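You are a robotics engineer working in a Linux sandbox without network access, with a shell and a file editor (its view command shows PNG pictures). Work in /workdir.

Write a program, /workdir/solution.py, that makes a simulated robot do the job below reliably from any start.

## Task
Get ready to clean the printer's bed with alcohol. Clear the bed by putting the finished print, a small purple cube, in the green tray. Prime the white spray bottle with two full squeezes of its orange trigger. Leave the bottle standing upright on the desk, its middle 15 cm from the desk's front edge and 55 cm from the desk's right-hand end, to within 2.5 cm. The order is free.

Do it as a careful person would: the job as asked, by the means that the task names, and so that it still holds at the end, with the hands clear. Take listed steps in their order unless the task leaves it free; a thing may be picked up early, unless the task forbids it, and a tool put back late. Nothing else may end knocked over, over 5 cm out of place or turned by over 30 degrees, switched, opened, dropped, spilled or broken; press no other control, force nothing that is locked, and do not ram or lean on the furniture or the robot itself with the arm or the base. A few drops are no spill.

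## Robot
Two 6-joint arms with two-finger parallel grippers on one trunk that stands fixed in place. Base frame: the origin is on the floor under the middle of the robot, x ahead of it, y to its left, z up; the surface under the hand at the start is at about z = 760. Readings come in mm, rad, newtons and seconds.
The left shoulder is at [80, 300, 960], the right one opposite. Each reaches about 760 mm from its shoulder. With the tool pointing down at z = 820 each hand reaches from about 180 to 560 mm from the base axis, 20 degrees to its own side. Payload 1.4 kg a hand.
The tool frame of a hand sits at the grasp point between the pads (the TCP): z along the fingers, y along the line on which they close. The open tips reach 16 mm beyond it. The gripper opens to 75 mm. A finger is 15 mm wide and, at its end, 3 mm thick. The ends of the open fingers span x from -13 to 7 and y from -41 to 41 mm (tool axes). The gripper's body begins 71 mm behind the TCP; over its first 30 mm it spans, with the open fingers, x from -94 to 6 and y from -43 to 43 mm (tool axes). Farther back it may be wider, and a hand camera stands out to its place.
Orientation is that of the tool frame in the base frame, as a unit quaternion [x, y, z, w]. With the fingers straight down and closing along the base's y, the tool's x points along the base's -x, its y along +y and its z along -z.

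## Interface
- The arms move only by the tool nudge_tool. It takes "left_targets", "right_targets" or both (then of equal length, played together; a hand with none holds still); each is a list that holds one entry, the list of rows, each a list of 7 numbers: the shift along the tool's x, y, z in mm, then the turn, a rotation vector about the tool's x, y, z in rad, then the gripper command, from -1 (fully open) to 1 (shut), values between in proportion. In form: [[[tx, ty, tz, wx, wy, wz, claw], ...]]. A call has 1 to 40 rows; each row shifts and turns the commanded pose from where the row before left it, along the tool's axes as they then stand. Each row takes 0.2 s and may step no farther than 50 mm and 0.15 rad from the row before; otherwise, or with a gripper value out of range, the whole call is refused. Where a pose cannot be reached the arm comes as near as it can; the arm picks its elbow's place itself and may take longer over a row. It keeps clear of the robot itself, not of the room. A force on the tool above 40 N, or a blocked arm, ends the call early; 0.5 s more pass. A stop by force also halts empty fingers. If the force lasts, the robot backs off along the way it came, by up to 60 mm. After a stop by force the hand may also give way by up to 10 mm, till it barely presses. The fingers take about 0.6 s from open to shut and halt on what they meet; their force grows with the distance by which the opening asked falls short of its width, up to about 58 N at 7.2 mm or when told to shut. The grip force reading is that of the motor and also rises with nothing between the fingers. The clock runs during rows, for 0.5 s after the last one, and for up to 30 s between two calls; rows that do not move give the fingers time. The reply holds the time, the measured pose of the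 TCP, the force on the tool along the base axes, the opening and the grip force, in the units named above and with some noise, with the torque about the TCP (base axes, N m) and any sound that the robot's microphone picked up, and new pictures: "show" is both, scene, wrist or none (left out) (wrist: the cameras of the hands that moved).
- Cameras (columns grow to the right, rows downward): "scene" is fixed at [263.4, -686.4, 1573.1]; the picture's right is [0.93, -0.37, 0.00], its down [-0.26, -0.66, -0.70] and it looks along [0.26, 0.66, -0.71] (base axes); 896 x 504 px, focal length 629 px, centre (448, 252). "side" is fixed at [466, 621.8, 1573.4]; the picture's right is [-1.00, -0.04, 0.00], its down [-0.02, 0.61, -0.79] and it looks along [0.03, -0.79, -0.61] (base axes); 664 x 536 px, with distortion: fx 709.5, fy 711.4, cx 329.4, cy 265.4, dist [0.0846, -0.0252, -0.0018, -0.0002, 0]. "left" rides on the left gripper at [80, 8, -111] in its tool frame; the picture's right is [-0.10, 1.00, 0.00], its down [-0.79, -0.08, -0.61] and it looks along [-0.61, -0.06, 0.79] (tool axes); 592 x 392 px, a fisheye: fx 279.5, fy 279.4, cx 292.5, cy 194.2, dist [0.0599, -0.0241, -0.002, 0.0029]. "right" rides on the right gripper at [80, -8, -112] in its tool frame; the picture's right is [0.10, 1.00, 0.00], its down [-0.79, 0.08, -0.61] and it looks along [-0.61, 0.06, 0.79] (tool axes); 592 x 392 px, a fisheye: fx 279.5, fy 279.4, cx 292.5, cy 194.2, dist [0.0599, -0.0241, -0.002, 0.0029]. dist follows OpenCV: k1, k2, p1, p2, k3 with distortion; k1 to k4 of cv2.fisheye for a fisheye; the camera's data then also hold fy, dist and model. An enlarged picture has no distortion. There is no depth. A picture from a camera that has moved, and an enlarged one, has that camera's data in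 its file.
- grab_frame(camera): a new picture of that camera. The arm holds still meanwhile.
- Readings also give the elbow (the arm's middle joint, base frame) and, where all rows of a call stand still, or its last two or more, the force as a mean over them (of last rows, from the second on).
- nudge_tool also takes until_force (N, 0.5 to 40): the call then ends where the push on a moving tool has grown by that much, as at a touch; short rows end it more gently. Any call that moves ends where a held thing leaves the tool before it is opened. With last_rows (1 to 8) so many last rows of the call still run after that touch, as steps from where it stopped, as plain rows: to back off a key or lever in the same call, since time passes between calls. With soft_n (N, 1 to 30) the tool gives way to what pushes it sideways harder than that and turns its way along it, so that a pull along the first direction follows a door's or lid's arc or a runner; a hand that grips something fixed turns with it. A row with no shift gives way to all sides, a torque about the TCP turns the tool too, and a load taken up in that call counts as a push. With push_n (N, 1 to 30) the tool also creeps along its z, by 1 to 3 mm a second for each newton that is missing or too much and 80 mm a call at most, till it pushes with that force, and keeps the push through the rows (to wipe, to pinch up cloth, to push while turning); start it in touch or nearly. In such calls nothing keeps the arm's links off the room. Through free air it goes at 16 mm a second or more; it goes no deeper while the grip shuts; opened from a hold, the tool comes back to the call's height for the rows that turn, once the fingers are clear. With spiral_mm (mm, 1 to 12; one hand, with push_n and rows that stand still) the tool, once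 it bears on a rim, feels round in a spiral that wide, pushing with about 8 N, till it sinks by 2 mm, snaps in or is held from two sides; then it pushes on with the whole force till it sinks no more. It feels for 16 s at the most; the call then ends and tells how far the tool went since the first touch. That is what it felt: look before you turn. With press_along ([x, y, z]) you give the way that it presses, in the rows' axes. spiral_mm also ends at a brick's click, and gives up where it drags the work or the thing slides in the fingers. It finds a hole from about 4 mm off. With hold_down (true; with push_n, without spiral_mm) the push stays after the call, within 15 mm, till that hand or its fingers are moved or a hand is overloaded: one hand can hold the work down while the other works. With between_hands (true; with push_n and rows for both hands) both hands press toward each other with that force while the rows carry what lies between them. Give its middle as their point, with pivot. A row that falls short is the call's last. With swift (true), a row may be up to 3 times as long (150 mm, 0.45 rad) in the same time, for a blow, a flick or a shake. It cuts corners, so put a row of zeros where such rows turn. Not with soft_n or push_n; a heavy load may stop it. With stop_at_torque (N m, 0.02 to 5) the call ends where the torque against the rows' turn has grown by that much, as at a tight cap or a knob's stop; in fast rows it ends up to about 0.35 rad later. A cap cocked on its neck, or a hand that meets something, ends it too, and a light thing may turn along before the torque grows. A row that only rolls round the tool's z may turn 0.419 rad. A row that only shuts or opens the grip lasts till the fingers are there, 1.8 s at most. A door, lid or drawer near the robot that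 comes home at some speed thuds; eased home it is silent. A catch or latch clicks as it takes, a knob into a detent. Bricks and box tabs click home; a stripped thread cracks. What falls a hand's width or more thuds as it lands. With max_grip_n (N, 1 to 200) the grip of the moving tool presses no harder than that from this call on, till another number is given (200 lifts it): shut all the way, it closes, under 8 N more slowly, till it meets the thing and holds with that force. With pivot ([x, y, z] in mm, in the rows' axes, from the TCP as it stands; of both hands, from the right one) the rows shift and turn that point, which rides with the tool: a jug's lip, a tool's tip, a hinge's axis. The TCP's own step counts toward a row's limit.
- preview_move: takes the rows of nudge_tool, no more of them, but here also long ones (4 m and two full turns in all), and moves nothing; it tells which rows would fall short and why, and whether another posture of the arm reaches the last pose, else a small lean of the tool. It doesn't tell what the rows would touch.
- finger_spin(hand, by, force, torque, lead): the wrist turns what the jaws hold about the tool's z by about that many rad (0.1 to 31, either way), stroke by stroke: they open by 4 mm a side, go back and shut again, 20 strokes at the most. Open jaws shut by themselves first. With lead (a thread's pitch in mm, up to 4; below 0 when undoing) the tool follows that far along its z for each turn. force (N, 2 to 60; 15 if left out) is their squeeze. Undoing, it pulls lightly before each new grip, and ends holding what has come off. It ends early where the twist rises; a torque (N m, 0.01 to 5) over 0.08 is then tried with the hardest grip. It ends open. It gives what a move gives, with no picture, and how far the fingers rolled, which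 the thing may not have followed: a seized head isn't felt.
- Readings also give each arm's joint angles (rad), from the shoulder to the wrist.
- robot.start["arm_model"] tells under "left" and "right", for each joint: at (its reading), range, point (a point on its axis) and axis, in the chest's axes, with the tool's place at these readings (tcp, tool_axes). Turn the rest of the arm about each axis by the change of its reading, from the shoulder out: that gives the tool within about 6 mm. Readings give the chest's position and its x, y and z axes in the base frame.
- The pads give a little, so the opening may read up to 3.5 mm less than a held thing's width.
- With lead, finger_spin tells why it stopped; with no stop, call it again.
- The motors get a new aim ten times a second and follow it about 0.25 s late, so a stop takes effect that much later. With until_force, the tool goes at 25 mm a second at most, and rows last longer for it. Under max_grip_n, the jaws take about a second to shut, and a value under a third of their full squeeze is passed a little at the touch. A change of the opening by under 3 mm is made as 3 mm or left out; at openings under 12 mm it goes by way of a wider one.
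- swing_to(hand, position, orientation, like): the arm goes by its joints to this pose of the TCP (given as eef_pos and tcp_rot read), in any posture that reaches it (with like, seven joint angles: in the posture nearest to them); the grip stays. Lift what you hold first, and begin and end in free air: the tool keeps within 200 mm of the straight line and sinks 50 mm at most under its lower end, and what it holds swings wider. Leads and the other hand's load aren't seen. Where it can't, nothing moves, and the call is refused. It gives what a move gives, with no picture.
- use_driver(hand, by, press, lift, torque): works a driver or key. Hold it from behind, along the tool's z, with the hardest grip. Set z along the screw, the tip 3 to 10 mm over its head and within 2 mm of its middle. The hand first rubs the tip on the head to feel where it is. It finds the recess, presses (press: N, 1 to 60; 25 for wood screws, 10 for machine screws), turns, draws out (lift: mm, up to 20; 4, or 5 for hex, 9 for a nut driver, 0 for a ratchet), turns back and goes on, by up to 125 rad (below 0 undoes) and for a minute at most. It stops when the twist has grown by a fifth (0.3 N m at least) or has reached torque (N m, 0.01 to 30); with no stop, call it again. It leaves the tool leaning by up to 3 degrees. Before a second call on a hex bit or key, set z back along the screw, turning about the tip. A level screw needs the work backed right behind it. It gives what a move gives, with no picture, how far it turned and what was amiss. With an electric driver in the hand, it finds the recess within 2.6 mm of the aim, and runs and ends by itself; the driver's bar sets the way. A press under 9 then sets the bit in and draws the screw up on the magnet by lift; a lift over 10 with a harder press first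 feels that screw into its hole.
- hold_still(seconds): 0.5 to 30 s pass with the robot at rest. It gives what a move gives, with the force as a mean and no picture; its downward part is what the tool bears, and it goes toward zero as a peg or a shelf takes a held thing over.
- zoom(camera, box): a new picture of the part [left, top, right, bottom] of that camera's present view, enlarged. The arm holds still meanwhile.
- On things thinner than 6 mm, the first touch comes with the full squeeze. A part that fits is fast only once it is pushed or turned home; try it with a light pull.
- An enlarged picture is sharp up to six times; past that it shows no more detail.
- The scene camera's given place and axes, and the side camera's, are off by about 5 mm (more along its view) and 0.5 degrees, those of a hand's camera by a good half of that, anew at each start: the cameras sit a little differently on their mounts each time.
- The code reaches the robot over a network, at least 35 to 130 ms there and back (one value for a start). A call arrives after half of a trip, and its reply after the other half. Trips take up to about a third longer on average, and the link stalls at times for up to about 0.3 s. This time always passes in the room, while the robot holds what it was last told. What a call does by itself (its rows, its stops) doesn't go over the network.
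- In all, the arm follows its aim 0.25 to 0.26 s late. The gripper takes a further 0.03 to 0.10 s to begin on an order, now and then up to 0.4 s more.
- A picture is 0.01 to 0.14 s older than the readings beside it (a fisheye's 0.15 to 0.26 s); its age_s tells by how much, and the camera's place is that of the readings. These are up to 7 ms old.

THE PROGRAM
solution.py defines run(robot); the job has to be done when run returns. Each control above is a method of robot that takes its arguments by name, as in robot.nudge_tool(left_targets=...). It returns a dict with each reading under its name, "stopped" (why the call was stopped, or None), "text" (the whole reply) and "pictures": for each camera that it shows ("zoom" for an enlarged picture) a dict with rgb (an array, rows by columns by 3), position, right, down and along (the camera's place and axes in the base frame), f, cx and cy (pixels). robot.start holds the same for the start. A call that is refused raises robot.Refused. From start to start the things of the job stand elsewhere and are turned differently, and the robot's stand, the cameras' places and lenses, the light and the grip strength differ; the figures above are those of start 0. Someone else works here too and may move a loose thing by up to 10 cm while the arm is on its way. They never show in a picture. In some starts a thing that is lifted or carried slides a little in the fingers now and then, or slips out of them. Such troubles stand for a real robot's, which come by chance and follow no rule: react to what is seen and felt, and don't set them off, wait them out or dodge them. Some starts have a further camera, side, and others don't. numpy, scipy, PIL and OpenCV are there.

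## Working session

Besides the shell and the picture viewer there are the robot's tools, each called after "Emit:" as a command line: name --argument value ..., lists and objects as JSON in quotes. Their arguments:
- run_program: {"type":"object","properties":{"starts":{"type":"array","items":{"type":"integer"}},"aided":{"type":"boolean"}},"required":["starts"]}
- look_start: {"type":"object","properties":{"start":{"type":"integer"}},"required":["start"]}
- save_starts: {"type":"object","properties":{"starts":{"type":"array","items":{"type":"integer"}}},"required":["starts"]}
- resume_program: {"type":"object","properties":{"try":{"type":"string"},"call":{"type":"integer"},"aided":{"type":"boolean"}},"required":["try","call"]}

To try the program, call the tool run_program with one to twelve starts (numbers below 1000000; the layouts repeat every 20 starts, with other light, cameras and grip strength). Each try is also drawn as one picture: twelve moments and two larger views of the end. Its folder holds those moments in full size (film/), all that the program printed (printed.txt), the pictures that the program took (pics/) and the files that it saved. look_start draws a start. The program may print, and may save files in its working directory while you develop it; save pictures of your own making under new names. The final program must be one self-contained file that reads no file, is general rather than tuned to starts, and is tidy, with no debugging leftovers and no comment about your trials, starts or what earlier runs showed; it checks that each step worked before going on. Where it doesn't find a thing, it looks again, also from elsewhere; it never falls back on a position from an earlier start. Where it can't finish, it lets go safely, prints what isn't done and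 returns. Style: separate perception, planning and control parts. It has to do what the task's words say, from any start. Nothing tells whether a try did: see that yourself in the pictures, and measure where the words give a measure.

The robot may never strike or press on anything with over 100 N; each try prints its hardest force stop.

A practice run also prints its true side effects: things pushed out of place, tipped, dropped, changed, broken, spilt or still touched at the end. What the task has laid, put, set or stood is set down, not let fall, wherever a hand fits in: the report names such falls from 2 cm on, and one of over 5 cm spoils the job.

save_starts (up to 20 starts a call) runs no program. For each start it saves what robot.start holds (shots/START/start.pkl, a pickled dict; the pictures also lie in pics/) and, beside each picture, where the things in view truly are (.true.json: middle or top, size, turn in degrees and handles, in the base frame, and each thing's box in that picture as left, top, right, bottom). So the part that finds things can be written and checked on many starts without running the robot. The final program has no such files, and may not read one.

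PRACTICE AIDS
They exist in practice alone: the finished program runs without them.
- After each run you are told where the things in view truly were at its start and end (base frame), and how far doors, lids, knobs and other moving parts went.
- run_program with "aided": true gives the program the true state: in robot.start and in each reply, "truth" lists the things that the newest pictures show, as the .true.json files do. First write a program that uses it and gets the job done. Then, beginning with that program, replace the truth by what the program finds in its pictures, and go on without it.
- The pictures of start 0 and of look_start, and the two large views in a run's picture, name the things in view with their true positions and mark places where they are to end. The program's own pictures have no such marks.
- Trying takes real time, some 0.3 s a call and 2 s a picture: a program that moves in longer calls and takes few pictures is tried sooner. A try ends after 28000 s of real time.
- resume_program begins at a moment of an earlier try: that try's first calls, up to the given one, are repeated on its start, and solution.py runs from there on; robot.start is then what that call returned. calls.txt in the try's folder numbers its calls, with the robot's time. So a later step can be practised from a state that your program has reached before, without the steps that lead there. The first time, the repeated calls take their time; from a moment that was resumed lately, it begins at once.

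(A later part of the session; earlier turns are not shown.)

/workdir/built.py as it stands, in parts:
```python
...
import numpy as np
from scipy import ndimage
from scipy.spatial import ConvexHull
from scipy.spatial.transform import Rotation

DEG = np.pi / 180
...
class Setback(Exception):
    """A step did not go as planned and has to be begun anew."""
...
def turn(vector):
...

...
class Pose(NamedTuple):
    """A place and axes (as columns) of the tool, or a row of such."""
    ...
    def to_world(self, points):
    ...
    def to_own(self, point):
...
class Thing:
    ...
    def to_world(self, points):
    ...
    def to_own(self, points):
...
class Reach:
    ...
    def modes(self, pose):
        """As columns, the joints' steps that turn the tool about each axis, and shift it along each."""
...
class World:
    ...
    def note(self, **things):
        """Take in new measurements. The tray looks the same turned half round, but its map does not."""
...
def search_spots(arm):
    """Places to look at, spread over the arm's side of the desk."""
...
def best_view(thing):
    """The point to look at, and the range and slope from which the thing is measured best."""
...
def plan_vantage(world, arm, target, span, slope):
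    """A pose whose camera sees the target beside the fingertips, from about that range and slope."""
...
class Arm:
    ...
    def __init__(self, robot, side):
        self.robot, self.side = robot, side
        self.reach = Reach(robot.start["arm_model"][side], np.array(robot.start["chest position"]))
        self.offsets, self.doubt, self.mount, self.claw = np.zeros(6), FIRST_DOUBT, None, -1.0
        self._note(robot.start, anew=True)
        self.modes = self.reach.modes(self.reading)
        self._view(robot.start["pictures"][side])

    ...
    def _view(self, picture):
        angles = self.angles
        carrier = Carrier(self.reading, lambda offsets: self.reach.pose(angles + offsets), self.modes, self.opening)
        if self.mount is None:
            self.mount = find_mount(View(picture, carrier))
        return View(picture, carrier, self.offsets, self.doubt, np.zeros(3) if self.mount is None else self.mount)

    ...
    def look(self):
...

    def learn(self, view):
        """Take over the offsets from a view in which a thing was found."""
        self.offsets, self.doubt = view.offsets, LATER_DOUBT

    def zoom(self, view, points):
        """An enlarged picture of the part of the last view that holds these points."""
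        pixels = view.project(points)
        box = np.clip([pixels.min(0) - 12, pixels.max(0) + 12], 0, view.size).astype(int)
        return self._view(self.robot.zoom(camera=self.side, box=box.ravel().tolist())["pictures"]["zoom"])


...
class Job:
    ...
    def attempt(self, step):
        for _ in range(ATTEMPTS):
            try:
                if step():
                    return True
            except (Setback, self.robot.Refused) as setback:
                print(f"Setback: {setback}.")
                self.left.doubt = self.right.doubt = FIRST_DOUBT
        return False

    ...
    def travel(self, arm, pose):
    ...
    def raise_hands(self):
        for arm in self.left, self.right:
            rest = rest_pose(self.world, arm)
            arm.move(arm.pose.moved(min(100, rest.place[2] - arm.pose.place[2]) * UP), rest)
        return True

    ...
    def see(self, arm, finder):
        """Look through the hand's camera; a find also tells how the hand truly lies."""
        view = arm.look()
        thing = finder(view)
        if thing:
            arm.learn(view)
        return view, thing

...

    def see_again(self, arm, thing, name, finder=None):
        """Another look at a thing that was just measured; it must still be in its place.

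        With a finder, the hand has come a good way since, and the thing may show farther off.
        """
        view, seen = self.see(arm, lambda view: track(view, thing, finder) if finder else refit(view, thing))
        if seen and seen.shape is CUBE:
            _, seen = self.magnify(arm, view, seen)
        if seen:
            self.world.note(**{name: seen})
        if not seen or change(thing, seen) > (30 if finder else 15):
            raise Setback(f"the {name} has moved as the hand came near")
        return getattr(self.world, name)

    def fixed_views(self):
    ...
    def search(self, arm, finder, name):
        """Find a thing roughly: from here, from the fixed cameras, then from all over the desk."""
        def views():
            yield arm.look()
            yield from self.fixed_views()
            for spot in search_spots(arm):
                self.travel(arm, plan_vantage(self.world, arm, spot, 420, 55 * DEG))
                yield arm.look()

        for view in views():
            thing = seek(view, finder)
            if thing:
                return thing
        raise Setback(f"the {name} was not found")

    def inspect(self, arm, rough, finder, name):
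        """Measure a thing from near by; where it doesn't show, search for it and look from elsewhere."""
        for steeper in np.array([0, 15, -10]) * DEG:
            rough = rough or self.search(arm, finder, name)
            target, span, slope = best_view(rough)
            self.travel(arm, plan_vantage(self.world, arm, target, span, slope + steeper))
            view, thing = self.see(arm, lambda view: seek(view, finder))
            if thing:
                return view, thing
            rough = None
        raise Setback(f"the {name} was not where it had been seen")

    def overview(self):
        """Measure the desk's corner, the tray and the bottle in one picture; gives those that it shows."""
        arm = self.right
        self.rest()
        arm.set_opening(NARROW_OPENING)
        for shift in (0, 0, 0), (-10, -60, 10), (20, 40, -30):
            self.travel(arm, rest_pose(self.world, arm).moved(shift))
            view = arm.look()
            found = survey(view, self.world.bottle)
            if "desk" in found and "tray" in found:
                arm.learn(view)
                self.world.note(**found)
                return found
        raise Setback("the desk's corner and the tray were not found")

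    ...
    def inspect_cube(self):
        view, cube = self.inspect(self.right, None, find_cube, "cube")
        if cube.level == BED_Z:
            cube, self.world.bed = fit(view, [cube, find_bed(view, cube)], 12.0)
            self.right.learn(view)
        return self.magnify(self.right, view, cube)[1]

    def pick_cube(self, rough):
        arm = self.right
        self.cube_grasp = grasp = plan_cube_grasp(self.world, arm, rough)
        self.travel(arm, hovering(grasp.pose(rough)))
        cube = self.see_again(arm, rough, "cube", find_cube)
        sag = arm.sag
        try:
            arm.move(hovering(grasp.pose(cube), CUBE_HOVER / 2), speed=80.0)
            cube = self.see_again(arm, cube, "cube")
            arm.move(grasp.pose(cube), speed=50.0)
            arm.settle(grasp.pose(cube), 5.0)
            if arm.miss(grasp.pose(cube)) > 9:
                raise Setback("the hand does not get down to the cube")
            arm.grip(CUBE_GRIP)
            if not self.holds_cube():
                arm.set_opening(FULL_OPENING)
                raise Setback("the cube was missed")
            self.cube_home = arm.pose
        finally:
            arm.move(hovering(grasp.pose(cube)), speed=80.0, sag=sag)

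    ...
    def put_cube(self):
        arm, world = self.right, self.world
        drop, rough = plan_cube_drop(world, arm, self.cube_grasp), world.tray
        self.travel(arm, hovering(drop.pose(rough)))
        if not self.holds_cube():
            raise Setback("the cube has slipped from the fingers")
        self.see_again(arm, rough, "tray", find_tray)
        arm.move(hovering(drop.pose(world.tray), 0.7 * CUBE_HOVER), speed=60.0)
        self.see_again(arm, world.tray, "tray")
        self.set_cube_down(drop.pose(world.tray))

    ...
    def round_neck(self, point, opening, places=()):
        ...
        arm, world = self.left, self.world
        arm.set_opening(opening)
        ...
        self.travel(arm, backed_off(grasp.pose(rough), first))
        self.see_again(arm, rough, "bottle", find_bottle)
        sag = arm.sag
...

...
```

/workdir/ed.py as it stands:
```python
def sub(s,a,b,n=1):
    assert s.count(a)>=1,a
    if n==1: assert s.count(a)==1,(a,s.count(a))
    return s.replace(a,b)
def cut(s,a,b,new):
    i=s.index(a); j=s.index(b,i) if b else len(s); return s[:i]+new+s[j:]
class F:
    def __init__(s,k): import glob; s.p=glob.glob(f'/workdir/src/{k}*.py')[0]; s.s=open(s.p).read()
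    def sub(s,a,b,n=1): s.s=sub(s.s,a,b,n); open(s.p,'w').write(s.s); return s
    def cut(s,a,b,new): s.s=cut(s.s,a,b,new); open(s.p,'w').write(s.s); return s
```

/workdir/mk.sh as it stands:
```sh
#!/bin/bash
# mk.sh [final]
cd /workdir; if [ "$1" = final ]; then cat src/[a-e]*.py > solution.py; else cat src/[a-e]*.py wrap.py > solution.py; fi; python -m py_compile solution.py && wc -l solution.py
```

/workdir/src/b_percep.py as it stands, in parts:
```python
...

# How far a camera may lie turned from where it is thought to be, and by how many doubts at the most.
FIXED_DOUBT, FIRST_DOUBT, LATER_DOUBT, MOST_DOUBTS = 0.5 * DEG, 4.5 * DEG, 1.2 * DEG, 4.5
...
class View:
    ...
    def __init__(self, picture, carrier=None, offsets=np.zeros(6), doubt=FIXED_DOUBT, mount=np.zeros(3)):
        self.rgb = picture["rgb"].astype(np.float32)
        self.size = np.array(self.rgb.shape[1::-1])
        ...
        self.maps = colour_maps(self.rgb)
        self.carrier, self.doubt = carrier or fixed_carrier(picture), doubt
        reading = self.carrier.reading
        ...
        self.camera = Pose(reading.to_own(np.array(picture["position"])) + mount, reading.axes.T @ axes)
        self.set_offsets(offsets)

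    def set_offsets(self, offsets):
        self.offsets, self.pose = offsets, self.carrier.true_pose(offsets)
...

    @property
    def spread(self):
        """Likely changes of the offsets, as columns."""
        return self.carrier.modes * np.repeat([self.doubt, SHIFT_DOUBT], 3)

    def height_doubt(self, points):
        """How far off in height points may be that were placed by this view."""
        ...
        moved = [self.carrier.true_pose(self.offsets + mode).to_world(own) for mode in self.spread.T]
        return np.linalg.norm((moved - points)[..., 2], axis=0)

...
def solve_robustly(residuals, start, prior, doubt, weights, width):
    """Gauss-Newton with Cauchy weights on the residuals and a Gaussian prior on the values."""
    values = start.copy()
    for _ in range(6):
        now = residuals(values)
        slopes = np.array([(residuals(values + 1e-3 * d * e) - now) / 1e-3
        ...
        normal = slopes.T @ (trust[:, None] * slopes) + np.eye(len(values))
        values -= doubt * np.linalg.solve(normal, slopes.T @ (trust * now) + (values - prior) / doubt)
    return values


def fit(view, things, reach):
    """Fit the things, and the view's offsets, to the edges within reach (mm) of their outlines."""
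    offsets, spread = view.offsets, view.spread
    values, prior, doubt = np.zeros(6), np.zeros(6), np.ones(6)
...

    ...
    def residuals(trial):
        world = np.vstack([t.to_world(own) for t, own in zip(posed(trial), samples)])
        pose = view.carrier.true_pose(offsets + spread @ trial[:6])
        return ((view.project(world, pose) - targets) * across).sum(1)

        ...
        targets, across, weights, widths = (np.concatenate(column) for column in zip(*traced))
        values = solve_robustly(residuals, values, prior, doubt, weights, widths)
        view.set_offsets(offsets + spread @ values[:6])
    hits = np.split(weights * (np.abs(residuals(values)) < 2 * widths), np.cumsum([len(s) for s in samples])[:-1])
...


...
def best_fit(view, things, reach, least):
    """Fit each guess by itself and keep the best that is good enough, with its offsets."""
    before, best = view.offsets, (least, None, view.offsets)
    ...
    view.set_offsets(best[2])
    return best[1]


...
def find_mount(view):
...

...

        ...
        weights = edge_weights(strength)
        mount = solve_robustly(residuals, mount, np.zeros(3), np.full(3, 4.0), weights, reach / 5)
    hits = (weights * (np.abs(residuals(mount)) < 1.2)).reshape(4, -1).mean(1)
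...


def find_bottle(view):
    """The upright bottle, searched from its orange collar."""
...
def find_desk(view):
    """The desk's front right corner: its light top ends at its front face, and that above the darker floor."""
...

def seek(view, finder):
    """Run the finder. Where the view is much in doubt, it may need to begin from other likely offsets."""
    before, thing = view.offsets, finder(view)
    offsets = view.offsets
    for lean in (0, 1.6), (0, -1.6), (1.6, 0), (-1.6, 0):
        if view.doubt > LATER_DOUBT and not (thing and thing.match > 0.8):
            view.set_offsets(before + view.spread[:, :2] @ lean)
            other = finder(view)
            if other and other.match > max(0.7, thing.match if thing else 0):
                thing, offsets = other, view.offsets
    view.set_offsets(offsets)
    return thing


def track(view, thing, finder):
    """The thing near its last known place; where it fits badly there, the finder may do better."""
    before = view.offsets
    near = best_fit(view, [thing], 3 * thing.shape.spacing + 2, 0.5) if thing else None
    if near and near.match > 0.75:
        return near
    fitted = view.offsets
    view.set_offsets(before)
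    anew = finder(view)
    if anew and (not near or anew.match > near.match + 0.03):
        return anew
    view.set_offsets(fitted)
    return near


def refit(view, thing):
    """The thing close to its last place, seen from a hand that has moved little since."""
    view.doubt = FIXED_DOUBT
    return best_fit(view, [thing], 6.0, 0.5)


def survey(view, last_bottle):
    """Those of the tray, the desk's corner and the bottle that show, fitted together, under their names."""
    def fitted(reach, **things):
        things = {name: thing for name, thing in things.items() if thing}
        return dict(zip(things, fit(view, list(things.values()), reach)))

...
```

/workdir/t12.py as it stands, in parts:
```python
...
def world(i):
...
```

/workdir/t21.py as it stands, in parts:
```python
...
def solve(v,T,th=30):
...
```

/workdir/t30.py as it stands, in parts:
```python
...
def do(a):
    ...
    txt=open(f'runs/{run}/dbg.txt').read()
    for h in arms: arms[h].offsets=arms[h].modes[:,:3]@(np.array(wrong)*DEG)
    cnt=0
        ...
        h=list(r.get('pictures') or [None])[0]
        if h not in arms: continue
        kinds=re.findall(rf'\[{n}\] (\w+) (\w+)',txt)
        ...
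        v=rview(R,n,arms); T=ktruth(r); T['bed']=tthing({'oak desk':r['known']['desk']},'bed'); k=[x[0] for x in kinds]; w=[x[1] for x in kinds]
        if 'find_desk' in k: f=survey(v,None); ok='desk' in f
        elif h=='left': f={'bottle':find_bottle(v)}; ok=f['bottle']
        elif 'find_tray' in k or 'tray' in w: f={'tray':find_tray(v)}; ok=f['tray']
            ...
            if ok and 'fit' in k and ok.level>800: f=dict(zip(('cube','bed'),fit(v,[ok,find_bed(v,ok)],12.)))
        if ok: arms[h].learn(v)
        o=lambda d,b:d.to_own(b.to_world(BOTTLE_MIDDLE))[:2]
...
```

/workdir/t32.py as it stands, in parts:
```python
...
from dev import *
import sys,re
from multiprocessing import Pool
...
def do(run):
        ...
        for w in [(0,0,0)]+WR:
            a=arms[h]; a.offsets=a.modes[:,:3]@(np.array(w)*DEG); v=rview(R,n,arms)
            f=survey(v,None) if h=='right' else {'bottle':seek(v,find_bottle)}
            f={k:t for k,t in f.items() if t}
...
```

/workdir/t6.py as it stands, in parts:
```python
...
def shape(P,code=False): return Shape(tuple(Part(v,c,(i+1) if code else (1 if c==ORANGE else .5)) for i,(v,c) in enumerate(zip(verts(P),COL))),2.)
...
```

```bash
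cd /workdir && python - <<'EOF'
from ed import *
b=F('b')
b.cut('# How far a camera may lie turned','        self.rgb = picture','''# How far a hand, and a fixed camera, commonly lie turned and shifted from their readings.
HAND_DOUBT, FIXED_DOUBT = np.repeat([4.5 * DEG, 5.0], 3), np.repeat([0.5 * DEG, 7.0], 3)
# The share of that doubt which no picture takes away, and by how many doubts a picture may surprise.
LASTING_DOUBT, MOST_DOUBTS = np.repeat([0.22, 0.7], 3), 4.5


class Belief(NamedTuple):
    """The six offsets of a camera's carrier, in units of their first doubt, and their likely changes as columns."""
    offsets: np.ndarray = np.zeros(6)
    spread: np.ndarray = np.eye(6)

    def updated(self, step, covariance):
        """After a step, and with the covariance left over, both in units of the spread."""
        left = np.sqrt(1 - LASTING_DOUBT ** 2)[:, None] * self.spread
        return Belief(self.offsets + self.spread @ step, sqrtm(left @ covariance @ left.T + np.diag(LASTING_DOUBT ** 2)))


class Carrier(NamedTuple):
    """What a camera rides on: its pose as read, its true pose for given offsets and, for a hand, its opening."""
    reading: Pose
    true_pose: Callable
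    opening: float | None = None


def fixed_carrier(picture):
    def true_pose(offsets):
        twist, shift = np.split(offsets * FIXED_DOUBT, 2)
        return Pose(picture["position"] + shift, turn(twist))

    return Carrier(true_pose(np.zeros(6)), true_pose)


class View:
    """A picture with its camera model. Fitting things to it also corrects the belief about its carrier."""

    def __init__(self, picture, carrier=None, belief=Belief(), mount=np.zeros(3)):
''')
b.sub('self.carrier, self.doubt = carrier or fixed_carrier(picture), doubt','self.carrier = carrier or fixed_carrier(picture)')
b.cut('        self.set_offsets(offsets)\n\n','        return np.linalg.norm((moved','''        self.believe(belief)

    def believe(self, belief):
        self.belief, self.pose = belief, self.carrier.true_pose(belief.offsets)
        self.eye = self.pose.to_world(self.camera.place)[0]

    def height_doubt(self, points):
        """How far off in height points may be that were placed by this view."""
        own = self.pose.to_own(points)
        moved = [self.carrier.true_pose(self.belief.offsets + change).to_world(own) for change in self.belief.spread.T]
''')
b.sub('''    """Gauss-Newton with Cauchy weights on the residuals and a Gaussian prior on the values."""''','''    """Gauss-Newton with Cauchy weights on the residuals and a Gaussian prior on the values.

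    Gives the values and, in units of their doubts, their covariance.
    """''')
b.sub('''(values - prior) / doubt)
    return values''','''(values - prior) / doubt)
    return values, np.linalg.inv(normal)''')
b.sub('''and the view's offsets, to the edges within reach (mm) of their outlines."""
    offsets, spread = view.offsets, view.spread''','''and the view's belief, to the edges within reach (mm) of their outlines."""
    belief = view.belief''')
b.sub('true_pose(offsets + spread @ trial[:6])','true_pose(belief.offsets + belief.spread @ trial[:6])')
b.sub('''        values = solve_robustly(residuals, values, prior, doubt, weights, widths)
        view.set_offsets(offsets + spread @ values[:6])''','''        values, covariance = solve_robustly(residuals, values, prior, doubt, weights, widths)
        view.believe(belief.updated(values[:6], covariance[:6, :6]))''')
b.cut('    """Fit each guess by itself','    return best[1]','''    """Fit each guess by itself and keep the best that is good enough, with its belief."""
    before, best = view.belief, (least, None, view.belief)
    for thing in things:
        view.believe(before)
        fitted, = fit(view, [thing], reach)
        surprise = np.linalg.norm(np.linalg.solve(before.spread, view.belief.offsets - before.offsets))
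        if fitted.match > best[0] and surprise < MOST_DOUBTS:
            best = (fitted.match, fitted, view.belief)
    view.believe(best[2])
''')
b.sub('mount = solve_robustly(residuals','mount, _ = solve_robustly(residuals')
b.cut('def seek(',None,'''def seek(view, finder):
    """Run the finder. Where the hand is much in doubt, it may have to begin from other likely offsets."""
    before, thing = view.belief, finder(view)
    belief = view.belief
    for angle in np.arange(6) * 60 * DEG if np.linalg.norm(before.spread[:2]) > 0.8 else ():
        if thing and thing.match > 0.8:
            break
        view.believe(before._replace(offsets=before.offsets + 1.7 * before.spread[:, :2] @ (np.sin(angle), np.cos(angle))))
        other = finder(view)
        if other and other.match > max(0.7, thing.match if thing else 0):
            thing, belief = other, view.belief
    view.believe(belief)
    return thing


def track(view, thing, finder):
    """The thing near its last known place; where it fits badly there, the finder may do better."""
    before = view.belief
    near = best_fit(view, [thing], 3 * thing.shape.spacing + 2, 0.5) if thing else None
    if near and near.match > 0.75:
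        return near
    fitted = view.belief
    view.believe(before)
    anew = finder(view)
    if anew and (not near or anew.match > near.match + 0.03):
        return anew
    view.believe(fitted)
    return near


def refit(view, thing):
    """The thing close to its last place, seen from a hand that has moved little since."""
    return best_fit(view, [thing], 6.0, 0.5)


def survey(view, last_bottle):
    """The tray, the desk's corner and, if it shows, the bottle, fitted together, under their names."""
    tray = seek(view, find_tray)
    if not tray:
        return None
    tray, _ = fit(view, [tray, find_desk(view)], 12.0)
    bottle = track(view, last_bottle, find_bottle)
    tray, desk, *bottles = fit(view, [tray, find_desk(view), *filter(None, [bottle])], 5.0)
    if tray.match < 0.75 or desk.match < 0.45:
        return None
    return {"tray": tray, "desk": desk} | {"bottle": bottle for bottle in bottles if bottle.match > 0.6}

''')
F('a').sub('from scipy import ndimage\n','from scipy import ndimage\nfrom scipy.linalg import sqrtm\n')
d=F('d')
d.sub('self.offsets, self.doubt, self.mount, self.claw = np.zeros(6), FIRST_DOUBT, None, -1.0','self.belief, self.mount, self.claw = Belief(), None, -1.0')
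d.sub('self.reach.modes(self.reading)','self.reach.modes(self.reading) * HAND_DOUBT')
d.sub('self.reach.pose(angles + offsets), self.modes, self.opening)','self.reach.pose(angles + self.modes @ offsets), self.opening)')
d.sub('carrier, self.offsets, self.doubt, np.zeros','carrier, self.belief, np.zeros')
d.sub('''    @property
    def pose(''','''    @property
    def offsets(self):
        return self.modes @ self.belief.offsets

    @property
    def pose(''')
d.cut('    def learn(','    def zoom','')
e=F('e')
e.sub('arm.learn(view)','arm.belief = view.belief',0).sub('self.right.learn(view)','self.right.belief = view.belief')
e.sub('''                self.left.doubt = self.right.doubt = FIRST_DOUBT
''','''                for arm in self.left, self.right:
                    arm.belief = Belief(arm.belief.offsets)
''')
e.cut('        def views():','        raise Setback(f"the {name} was not found")','''        def finds():
            yield seek(arm.look(), finder)
            yield from map(finder, self.fixed_views())
            for spot in search_spots(arm):
                self.travel(arm, plan_vantage(self.world, arm, spot, 420, 55 * DEG))
                yield seek(arm.look(), finder)

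        for thing in filter(None, finds()):
            return thing
''')
e.cut('        for steeper in np.array','        raise Setback(f"the {name} was not where','''        for steeper, least in (0, 0.7), (15 * DEG, 0.6), (-10 * DEG, 0.5):
            rough = rough or self.search(arm, finder, name)
            target, span, slope = best_view(rough)
            self.travel(arm, plan_vantage(self.world, arm, target, span, slope + steeper))
            view = arm.look()
            rough = seek(view, finder)
            if rough and rough.match > least:
                arm.belief = view.belief
                return view, rough
''')
e.cut('            view = arm.look()\n            found = survey','                self.world.note(**found)','''            _, found = self.see(arm, lambda view: survey(view, self.world.bottle))
            if found:
''')
e.sub('''name, finder=None):''','''name, finder=None, limit=15.0):''').sub('(30 if finder else 15)','limit')
e.sub('"cube", find_cube)\n        sag','"cube", find_cube, 20.0)\n        sag').sub('rough, "tray", find_tray)','rough, "tray", find_tray, 28.0)').sub('rough, "bottle", find_bottle)','rough, "bottle", find_bottle, 40.0)')
for f in 't30.py','t32.py':
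    s=open(f).read()
    s=s.replace("arms[h].offsets=arms[h].modes[:,:3]@(np.array(wrong)*DEG)","arms[h].belief=Belief(np.r_[wrong,0,0,0]/4.5)").replace("a.offsets=a.modes[:,:3]@(np.array(w)*DEG)","a.belief=Belief(np.r_[w,0,0,0]/4.5)")
    s=s.replace("f=survey(v,None); ok='desk' in f","f=survey(v,None) or {}; ok=f").replace("f=survey(v,None) if","f=(survey(v,None) or {}) if").replace("arms[h].learn(v)","arms[h].belief=v.belief").replace("{'bottle':find_bottle(v)}","{'bottle':seek(v,find_bottle)}")
    s=s.replace("if h not in arms: continue","if h not in arms or h[0] not in os.environ.get('H','lr'): continue").replace("import sys,re","import sys,re,os")
    open(f,'w').write(s)
EOF
./mk.sh; OMP_NUM_THREADS=1 H=l python t30.py 5 0,0,0 013_start8 013_start7;  OMP_NUM_THREADS=1 H=l python t30.py 5 8,5,-8 013_start8 013_start7;  OMP_NUM_THREADS=1 H=l python t30.py 5 8,-5,8 013_start8 013_start7; OMP_NUM_THREADS=1 H=r python t30.py 10 0,0,0 013_start8 013_start7
```

```text
1631 solution.py
start8 182 l E[4.1 0.6 -0.6|1 -2 -2] bottle(4,-5,-0 y1 m0.86) 
start8 184 l E[5.7 0.9 -0.4|0 -3 -7] bottle(-5,-10,0 y-2 m0.84) 
start8 186 l E[5.6 0.8 -0.5|-0 -3 -7] bottle(-4,-6,0 y-2 m0.81) 
start8 188 l E[5.9 0.6 -0.6|-0 -2 -7] bottle(-5,-5,-0 y-2 m0.84) 
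start8 194 l E[5.9 0.8 -0.5|0 -2 -6] bottle(-5,-5,-0 y-0 m0.68) 
start7 62 l E[-2.2 2.1 0.6|-1 -1 -1] bottle(-1,-15,0 y-3 m0.83) 
start7 64 l E[-3.4 0.5 0.2|2 -1 -3] bottle(-0,-5,0 y-1 m0.83) 
start7 66 l E[-3.3 0.4 0.2|2 -0 -3] bottle(0,-2,0 y-1 m0.84) 
start7 68 l E[-3.3 0.1 0.2|1 1 -3] bottle(-2,-1,0 y-1 m0.83) 
start7 74 l E[-2.8 0.1 0.2|1 2 -3] bottle(-2,-1,0 y-0 m0.74) 
start8 182 l E[4.2 0.6 -0.8|-0 -5 -2] bottle(3,-8,-0 y0 m0.86) 
start8 184 l E[5.7 0.9 -0.7|-1 -6 -7] bottle(-7,-13,0 y-2 m0.84) 
start8 186 l E[5.6 0.8 -0.7|-2 -6 -7] bottle(-6,-10,0 y-2 m0.81) 
start8 188 l E[5.9 0.6 -0.8|-2 -5 -7] bottle(-7,-8,-0 y-2 m0.84) 
start8 194 l E[5.9 0.8 -0.8|-2 -6 -6] bottle(-7,-8,-0 y-1 m0.68) 
start7 62 l E[0.4 4.4 -6.0|3 -4 10] bottle(-5,-35,-0 y-12 m0.76) 
start7 64 l E[8.3 2.7 -4.6|25 -22 -20] bottleNone 
start7 66 l E[7.8 3.3 -4.7|26 -18 -19] bottleNone 
start7 68 l E[7.4 3.5 -4.8|27 -14 -20] bottleNone 
start7 74 l E[7.3 3.5 -4.8|27 -13 -21] bottleNone 
start8 182 l E[4.0 0.8 8.2|-0 -6 -3] bottle(15,16,0 y9 m0.87) 
start8 184 l E[-4.1 1.0 7.0|-12 -15 -12] bottleNone 
start8 186 l E[5.6 0.9 0.5|-0 -0 -7] bottle(-4,-3,0 y-1 m0.80) 
start8 188 l E[5.9 0.7 0.3|-0 1 -6] bottle(-5,-2,0 y-1 m0.84) 
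start8 194 l E[5.9 0.8 0.4|0 0 -6] bottle(-5,-2,-0 y1 m0.68) 
start7 62 l E[-2.4 1.9 9.4|1 0 -2] bottle(12,9,0 y6 m0.82) 
start7 64 l E[-3.5 0.5 0.8|3 1 -3] bottle(0,-2,0 y-1 m0.83) 
start7 66 l E[-3.3 0.3 0.8|2 2 -3] bottle(1,0,0 y-0 m0.85) 
start7 68 l E[-3.3 0.1 0.7|1 3 -3] bottle(-1,1,0 y-0 m0.83) 
start7 74 l E[-2.8 0.1 0.7|1 4 -3] bottle(-1,1,0 y0 m0.74) 
start8 4 r E[-1.7 10.6 3.1|0 1 -10] tray(-1,22,-0 y0 m0.99) desk(-6,25,0 y-0 m0.52) bottle(-1,23,0 y8 m0.96) [ 3.5 -0.6]
start8 7 r E[-0.9 10.4 3.2|-8 -5 -10] tray(-11,25,-0 y1 m0.98) 
start8 8 r E[-1.1 10.9 3.1|-9 -5 -8] tray(-14,24,-0 y1 m0.99) 
start8 12 r E[-0.6 11.3 3.1|-8 -4 -10] tray(-13,18,0 y0 m0.99) 
start8 13 r E[-0.8 11.3 3.1|-8 -4 -10] tray(-13,17,-0 y0 m0.98) 
start8 16 r E[-2.8 10.3 4.2|-7 -4 -16] tray(-10,16,0 y2 m0.99) 
start8 18 r E[-2.5 9.9 4.0|-7 -4 -15] cube(2,26,-0 y-14 m0.90) 
start8 20 r E[-4.1 7.4 2.8|-5 -9 -55] cube(-6,3,-0 y-11 m1.00) 
start8 21 r E[-3.5 6.5 2.6|-5 -9 -47] cube(-7,4,-0 y-7 m1.00) 
start8 23 r E[-1.2 8.5 3.1|-9 -9 -40] cube(-7,6,0 y-12 m0.95) 
start7 4 r E[1.3 -3.1 -3.0|1 1 1] tray(2,2,-0 y-0 m0.96) desk(2,10,0 y0 m0.87) bottle(4,3,0 y1 m0.86) [ 2.  -6.7]
start7 7 r E[-0.2 -2.5 -3.1|1 1 2] tray(0,-2,0 y0 m0.99) 
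start7 9 r E[-0.2 -3.0 -3.0|1 1 3] cube(9,-1,-0 y1 m1.00) 
start7 11 r E[0.9 -1.1 -3.2|1 2 6] cube(1,-1,-0 y-0 m1.00) bed(2,-1,0 y0 m0.66) 
start7 13 r E[0.9 -0.2 -3.0|0 2 7] cube(5,1,0 y-1 m0.97) 
start7 16 r E[-0.5 -2.1 -3.3|2 2 2] tray(-1,-2,0 y0 m0.99) 
start7 18 r E[-0.6 -2.7 -3.2|2 2 4] cube(9,1,-0 y0 m1.00) 
start7 20 r E[2.0 -1.8 -2.9|3 5 6] cube(6,2,-0 y-3 m1.00) bed(11,3,0 y-0 m0.83) 
start7 22 r E[2.5 -1.2 -1.8|-0 4 11] cube(21,10,-0 y13 m0.84) 
start7 24 r E[3.0 -0.8 -2.2|2 5 7] cube(12,7,0 y-8 m0.95) 
```

```bash
cd /workdir && ls && wc -l src/*.py && cat mk.sh && cat src/a_head.py
```

```text
__pycache__
built.py
dev.py
dev_old2.py
ed.py
exp.py
lib.py
mk.sh
offs.pkl
pics
runs
shots
show.py
solution.py
src
src_old1
src_old2
start0
t1.py
t10.py
t11.py
t12.py
t13.py
t14.py
t15.py
t16.py
t17.py
t18.py
t19.py
t2.py
t20.py
t21.py
t22.py
t23.py
t24.py
t25.py
t26.py
t27.py
t28.py
t29.py
t3.py
t30.py
t31.py
t32.py
t4.py
t5.py
t6.py
t7.py
t8.py
t9.py
tr.py
wrap.py
  260 src/a_head.py
  485 src/b_percep.py
  327 src/c_plan.py
  163 src/d_control.py
  301 src/e_job.py
 1536 total
#!/bin/bash
# mk.sh [final]
cd /workdir; if [ "$1" = final ]; then cat src/[a-e]*.py > solution.py; else cat src/[a-e]*.py wrap.py > solution.py; fi; python -m py_compile solution.py && wc -l solution.py
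"""Clear the printer's bed, stand the spray bottle in its place and prime it.

Lengths are in mm and angles in rad, in the robot's base frame unless stated.
The parts below are: shapes, perception, planning, control and the job itself.
"""
from contextlib import contextmanager
from dataclasses import dataclass, replace
from typing import Callable, NamedTuple

import cv2
import numpy as np
from scipy import ndimage
from scipy.linalg import sqrtm
from scipy.spatial import ConvexHull
from scipy.spatial.transform import Rotation

DEG = np.pi / 180
UP = np.array([0.0, 0.0, 1.0])

DESK_Z, DESK_THICKNESS = 760.0, 26.0
GOAL_FROM_FRONT, GOAL_FROM_RIGHT, GOAL_TOLERANCE = 150.0, 550.0, 25.0
SQUEEZES = 2


class Setback(Exception):
    """A step did not go as planned and has to be begun anew."""


# =============================================================================
# Shapes: the sizes of the things and of the hand, as convex parts
# =============================================================================

def turn(vector):
    return cv2.Rodrigues(np.asarray(vector, float))[0]


def turn_vector(matrix):
    return Rotation.from_matrix(matrix).as_rotvec()


def unit(vectors):
    return vectors / (np.linalg.norm(vectors, axis=-1, keepdims=True) + 1e-12)


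def wrap(angle, period=2 * np.pi):
    return (angle + period / 2) % period - period / 2


def grid(*axes):
    return np.stack(np.meshgrid(*axes, indexing="ij"), -1).reshape(-1, len(axes)).astype(float)


def lathe(*rings):
    """Corners of an upright body from its rings: height, middle's x, half length, half width."""
    a = np.linspace(0, 2 * np.pi, 24, endpoint=False)
    return np.vstack([np.c_[x + rx * np.cos(a), ry * np.sin(a), np.full(24, z)] for z, x, rx, ry in rings])


def plate(profile, half_width):
    """Corners of a plate from its profile in x and z."""
    return np.array([(x, side * half_width, z) for x, z in profile for side in (-1, 1)], float)


def rounded_rectangle(halves, radius, height):
    a = np.linspace(0, np.pi / 2, 4)
    arc = halves - radius + radius * np.c_[np.cos(a), np.sin(a)]
    return np.array([(*(corner * signs), height) for corner in arc for signs in grid((-1, 1), (-1, 1))])


class Pose(NamedTuple):
    """A place and axes (as columns) of the tool, or a row of such."""
    place: np.ndarray
    axes: np.ndarray

    def moved(self, shift):
        return Pose(self.place + shift, self.axes)

    def to_world(self, points):
        return self.place[..., None, :] + np.atleast_2d(points) @ np.swapaxes(self.axes, -1, -2)

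    def to_own(self, point):
        return (point - self.place) @ self.axes


class Part:
    """A convex piece of one colour. Its weight says how far its outline is trusted."""

    def __init__(self, corners, colour=None, weight=1.0):
        self.corners, self.colour, self.weight = np.asarray(corners, float), colour, weight
        self.planes = np.unique(ConvexHull(self.corners).equations.round(6), axis=0)

    def entry(self, eye, rays, pad=0.0):
        """How far each ray runs before it enters the part; infinite where it misses."""
        slope = rays @ self.planes[:, :3].T + 1e-12
        reach = (pad - self.planes[:, 3] - self.planes[:, :3] @ eye) / slope
        near = np.where(slope < 0, reach, 0).max(-1)
        far = np.where(slope > 0, reach, np.inf).min(-1)
        return np.where(near < far, near, np.inf)

    def rim(self, eye, spacing):
        """Points along the outline as seen from the eye, and their outward normals."""
        axis = unit(self.corners.mean(0) - eye)
        first = unit(np.cross(axis, [0.36, 0.48, 0.8]))
        seen = (self.corners - eye) @ np.c_[first, np.cross(axis, first), axis]
        flat = 1000 * seen[:, :2] / np.maximum(seen[:, 2:], 1.0)
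        order = cv2.convexHull(flat.astype(np.float32), returnPoints=False).ravel()
        starts = self.corners[order]
        sides = np.roll(starts, -1, 0) - starts
        normals = unit(np.cross(sides, starts - eye))
        normals *= -np.sign(normals @ axis)[:, None]
        lengths = np.linalg.norm(np.cross(sides, unit(starts + sides / 2 - eye)), axis=1)
        ends = np.cumsum(lengths)
        along = np.arange(spacing / 2, ends[-1], spacing)
        side = np.searchsorted(ends, along)
        share = 1 - (ends[side] - along) / lengths[side]
        return starts[side] + share[:, None] * sides[side], normals[side]


@dataclass(frozen=True)
class Shape:
    """Parts, and the spacing of points along their outline."""
    parts: tuple
    spacing: float

    def outline(self, eye):
        """Visible outline points in the shape's own frame: places, normals, colours, weights."""
        found = []
        for part in self.parts:
            if not part.weight:
                continue
            points, normals = part.rim(eye, self.spacing)
            rays = unit(points + 0.8 * normals - eye)
            ranges = np.linalg.norm(points - eye, axis=1)
            keep = np.ones(len(points), bool)
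            for other in self.parts:
                if other is not part:
                    entry = other.entry(eye, rays)
                    keep &= np.isinf(entry) if other.colour == part.colour else entry > ranges - 1
            count = keep.sum()
            found.append((points[keep], normals[keep], np.full(count, part.colour), np.full(count, part.weight)))
        return [np.concatenate(column) for column in zip(*found)]


@dataclass(frozen=True)
class Edges:
    """Straight edges of furniture that stands square to the robot: start, end and count of points.

    Seen from above, the colour lies to the right of each edge.
    """
    colour: int
    lines: tuple

    def outline(self, eye):
        points = np.vstack([np.linspace(*line) for line in self.lines])
        ways = np.vstack([[np.subtract(end, start)] * count for start, end, count in self.lines])
        return points, unit(np.cross(ways, points - eye)), np.full(len(points), self.colour), np.ones(len(points))


@dataclass(frozen=True)
class Thing:
    """A shape standing upright: the middle of its foot, its turn, the height of what it
    stands on, and the share of its outline that a picture bore out."""
    shape: Shape | Edges
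    place: np.ndarray
    yaw: float = 0.0
    level: float = DESK_Z
    match: float = 0.0

    @property
    def axes(self):
        return turn(self.yaw * UP)

    def to_world(self, points):
        return self.place + np.asarray(points, float) @ self.axes.T

    def to_own(self, points):
        return (np.asarray(points, float) - self.place) @ self.axes


PURPLE, GREEN, ORANGE, WHITE, WOOD, DARK = range(6)

# From the desk's front right corner: both edges of its top's front face, and its right-hand end.
DESK = Edges(WOOD, (((0, 20, 0), (0, 740, 0), 60), ((0, 20, -DESK_THICKNESS), (0, 740, -DESK_THICKNESS), 60),
                    ((330, 0, 0), (10, 0, 0), 54)))

CUBE_SIZE = 20.0
CUBE = Shape((Part(grid((-10, 10), (-10, 10), (0, CUBE_SIZE)), PURPLE),), 1.2)

TRAY_HALF, TRAY_RIM, TRAY_FLOOR, TRAY_WALL = np.array([100.0, 85.0]), 30.0, 4.0, 4.0
TRAY_PARTS_TOP = 40.0
TRAY_CORNERS = np.vstack([rounded_rectangle(TRAY_HALF - 2.2, 7, 0), rounded_rectangle(TRAY_HALF - 0.2, 8, TRAY_RIM)])
TRAY = Shape((Part(TRAY_CORNERS, GREEN),), 5.0)

BED_HALF, BED_LIP, BED_Z = np.array([120.0, 117.5]), 12.0, DESK_Z + 148
BED_CORNERS = np.array([(0.3, -1, 0), (-1, -1, 0), (-1, 1, 0), (0.3, 1, 0)]) * [*BED_HALF, 0]
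BED = Edges(DARK, tuple(zip(BED_CORNERS, BED_CORNERS[1:], (26, 40, 26))))

# The bottle's x runs from its axis toward the nozzle.
BOTTLE_HEIGHT, BOTTLE_MIDDLE = 225.0, np.array([4.5, 0.0, 0.0])
COLLAR_RADIUS, COLLAR_Z = 16.5, 173.0
TRIGGER_PIVOT, TRIGGER_FRONT, TRIGGER_STROKE = np.array([36.5, 0.0, 203.0]), 47.0, 20 * DEG
BOTTLE_TRUNK = (
    Part(lathe((164, 0, 16.5, 16.5), (182, 0, 16.5, 16.5)), ORANGE),
    Part(lathe((182, 0, 11, 11), (195, 0, 11, 11)), ORANGE),
    Part(lathe((134, -0.5, 14, 14), (164, -0.5, 14, 14)), WHITE, 0.5),
    Part(lathe((0, -3, 33, 23.5), (6, -3.5, 41.5, 26.5), (79.5, -2.5, 41.5, 26.5), (91, -2.5, 38, 25),
               (138, -0.5, 14, 14)), WHITE, 0.5),
)
BOTTLE_HEAD = (
    Part(plate([(45, 207), (59, 207), (59, 221), (45, 221)], 7.7), ORANGE),
    Part(plate([(-16.5, 193), (12, 195), (45, 204), (45, 223.5), (43.5, 225), (-18, 225), (-29, 219.5)], 11), WHITE, 0.5),
    Part(plate([(-39.5, 188), (-34, 182.7), (-16.5, 193), (-29, 219.5)], 11), WHITE, 0.5),
)
TRIGGER = (
    plate([(32, 201), (41.4, 201), (47, 175), (41, 175)], 6.5),
    plate([(41, 175), (47, 175), (43.4, 156), (38.7, 156)], 6.5),
)


def trigger_parts(pulled):
    swing = turn([0, pulled, 0])
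    return tuple(Part(TRIGGER_PIVOT + (piece - TRIGGER_PIVOT) @ swing.T, ORANGE) for piece in TRIGGER)


BOTTLE = Shape(BOTTLE_TRUNK + BOTTLE_HEAD + trigger_parts(0.0), 2.5)

FULL_OPENING = 75.0
CAMERA_IN_TOOL, CAMERA_TILT = np.array([80.0, 0.0, -111.0]), 37.7 * DEG
# Sections of a finger in the tool's frame: z, the x of its slanted edge, its thickness.
FINGER_SECTIONS = ((16, -5.5, 3), (-12, -30, 7), (-33, -50, 16), (-45, -65, 22), (-55, -95, 27), (-72, -95, 27))
FINGER_BACK = 6.5
# A finger's inner and outer edge as its hand's camera sees them; y counts from the pad.
FINGER_EDGES = (((-7.6, -0.1, 11.2), (-18.1, -0.1, -0.8), (-40.0, 1.5, -24.8)),
                ((7.9, 2.0, 11.2), (7.9, 6.4, -13.5), (7.9, 19.4, -44.8)))


def hand_parts(opening):
    """The fingers and the gripper's body in the tool's frame."""
    parts = [Part(grid((-97, 6), (-48, 48), (-100, -68))), Part(grid((-73, -15), (-29, 29), (-200, -100)))]
    for side in (-1, 1):
        for sections in (FINGER_SECTIONS[:3], FINGER_SECTIONS[2:]):
            parts.append(Part([(x, side * (opening / 2 + y), z) for z, edge, thick in sections
                               for x in (FINGER_BACK, edge) for y in (0, thick)]))
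    return parts


def hand_spheres(opening):
    """Spheres that cover the hand, as middle and radius in the tool's frame: the fingers' and the rest."""
    depths, edges, thicknesses = np.array(FINGER_SECTIONS[::-1], float).T
    fingers = []
    for z in np.arange(14, -60, -9):
        edge, thick = np.interp(z, depths, edges), np.interp(z, depths, thicknesses)
        for x, side in grid(np.linspace(edge + thick / 2, FINGER_BACK - thick / 2, 3), (-1, 1)):
            fingers.append((x, side * (opening + thick) / 2, z, 0.6 * thick))
    body = grid((-80, -45, -11), (-31, 0, 31), [-85], [20])
    wrist = np.vstack([grid([-44], [0], (-125, -165, -205), [32]), [-108, 0, -170, 42]])
    camera = np.vstack([grid((15, 35, 55), [0], [-116], [12]), grid([84], (-8, 8), [-121], [18])])
    return np.array(fingers), np.vstack([body, wrist, camera])
```

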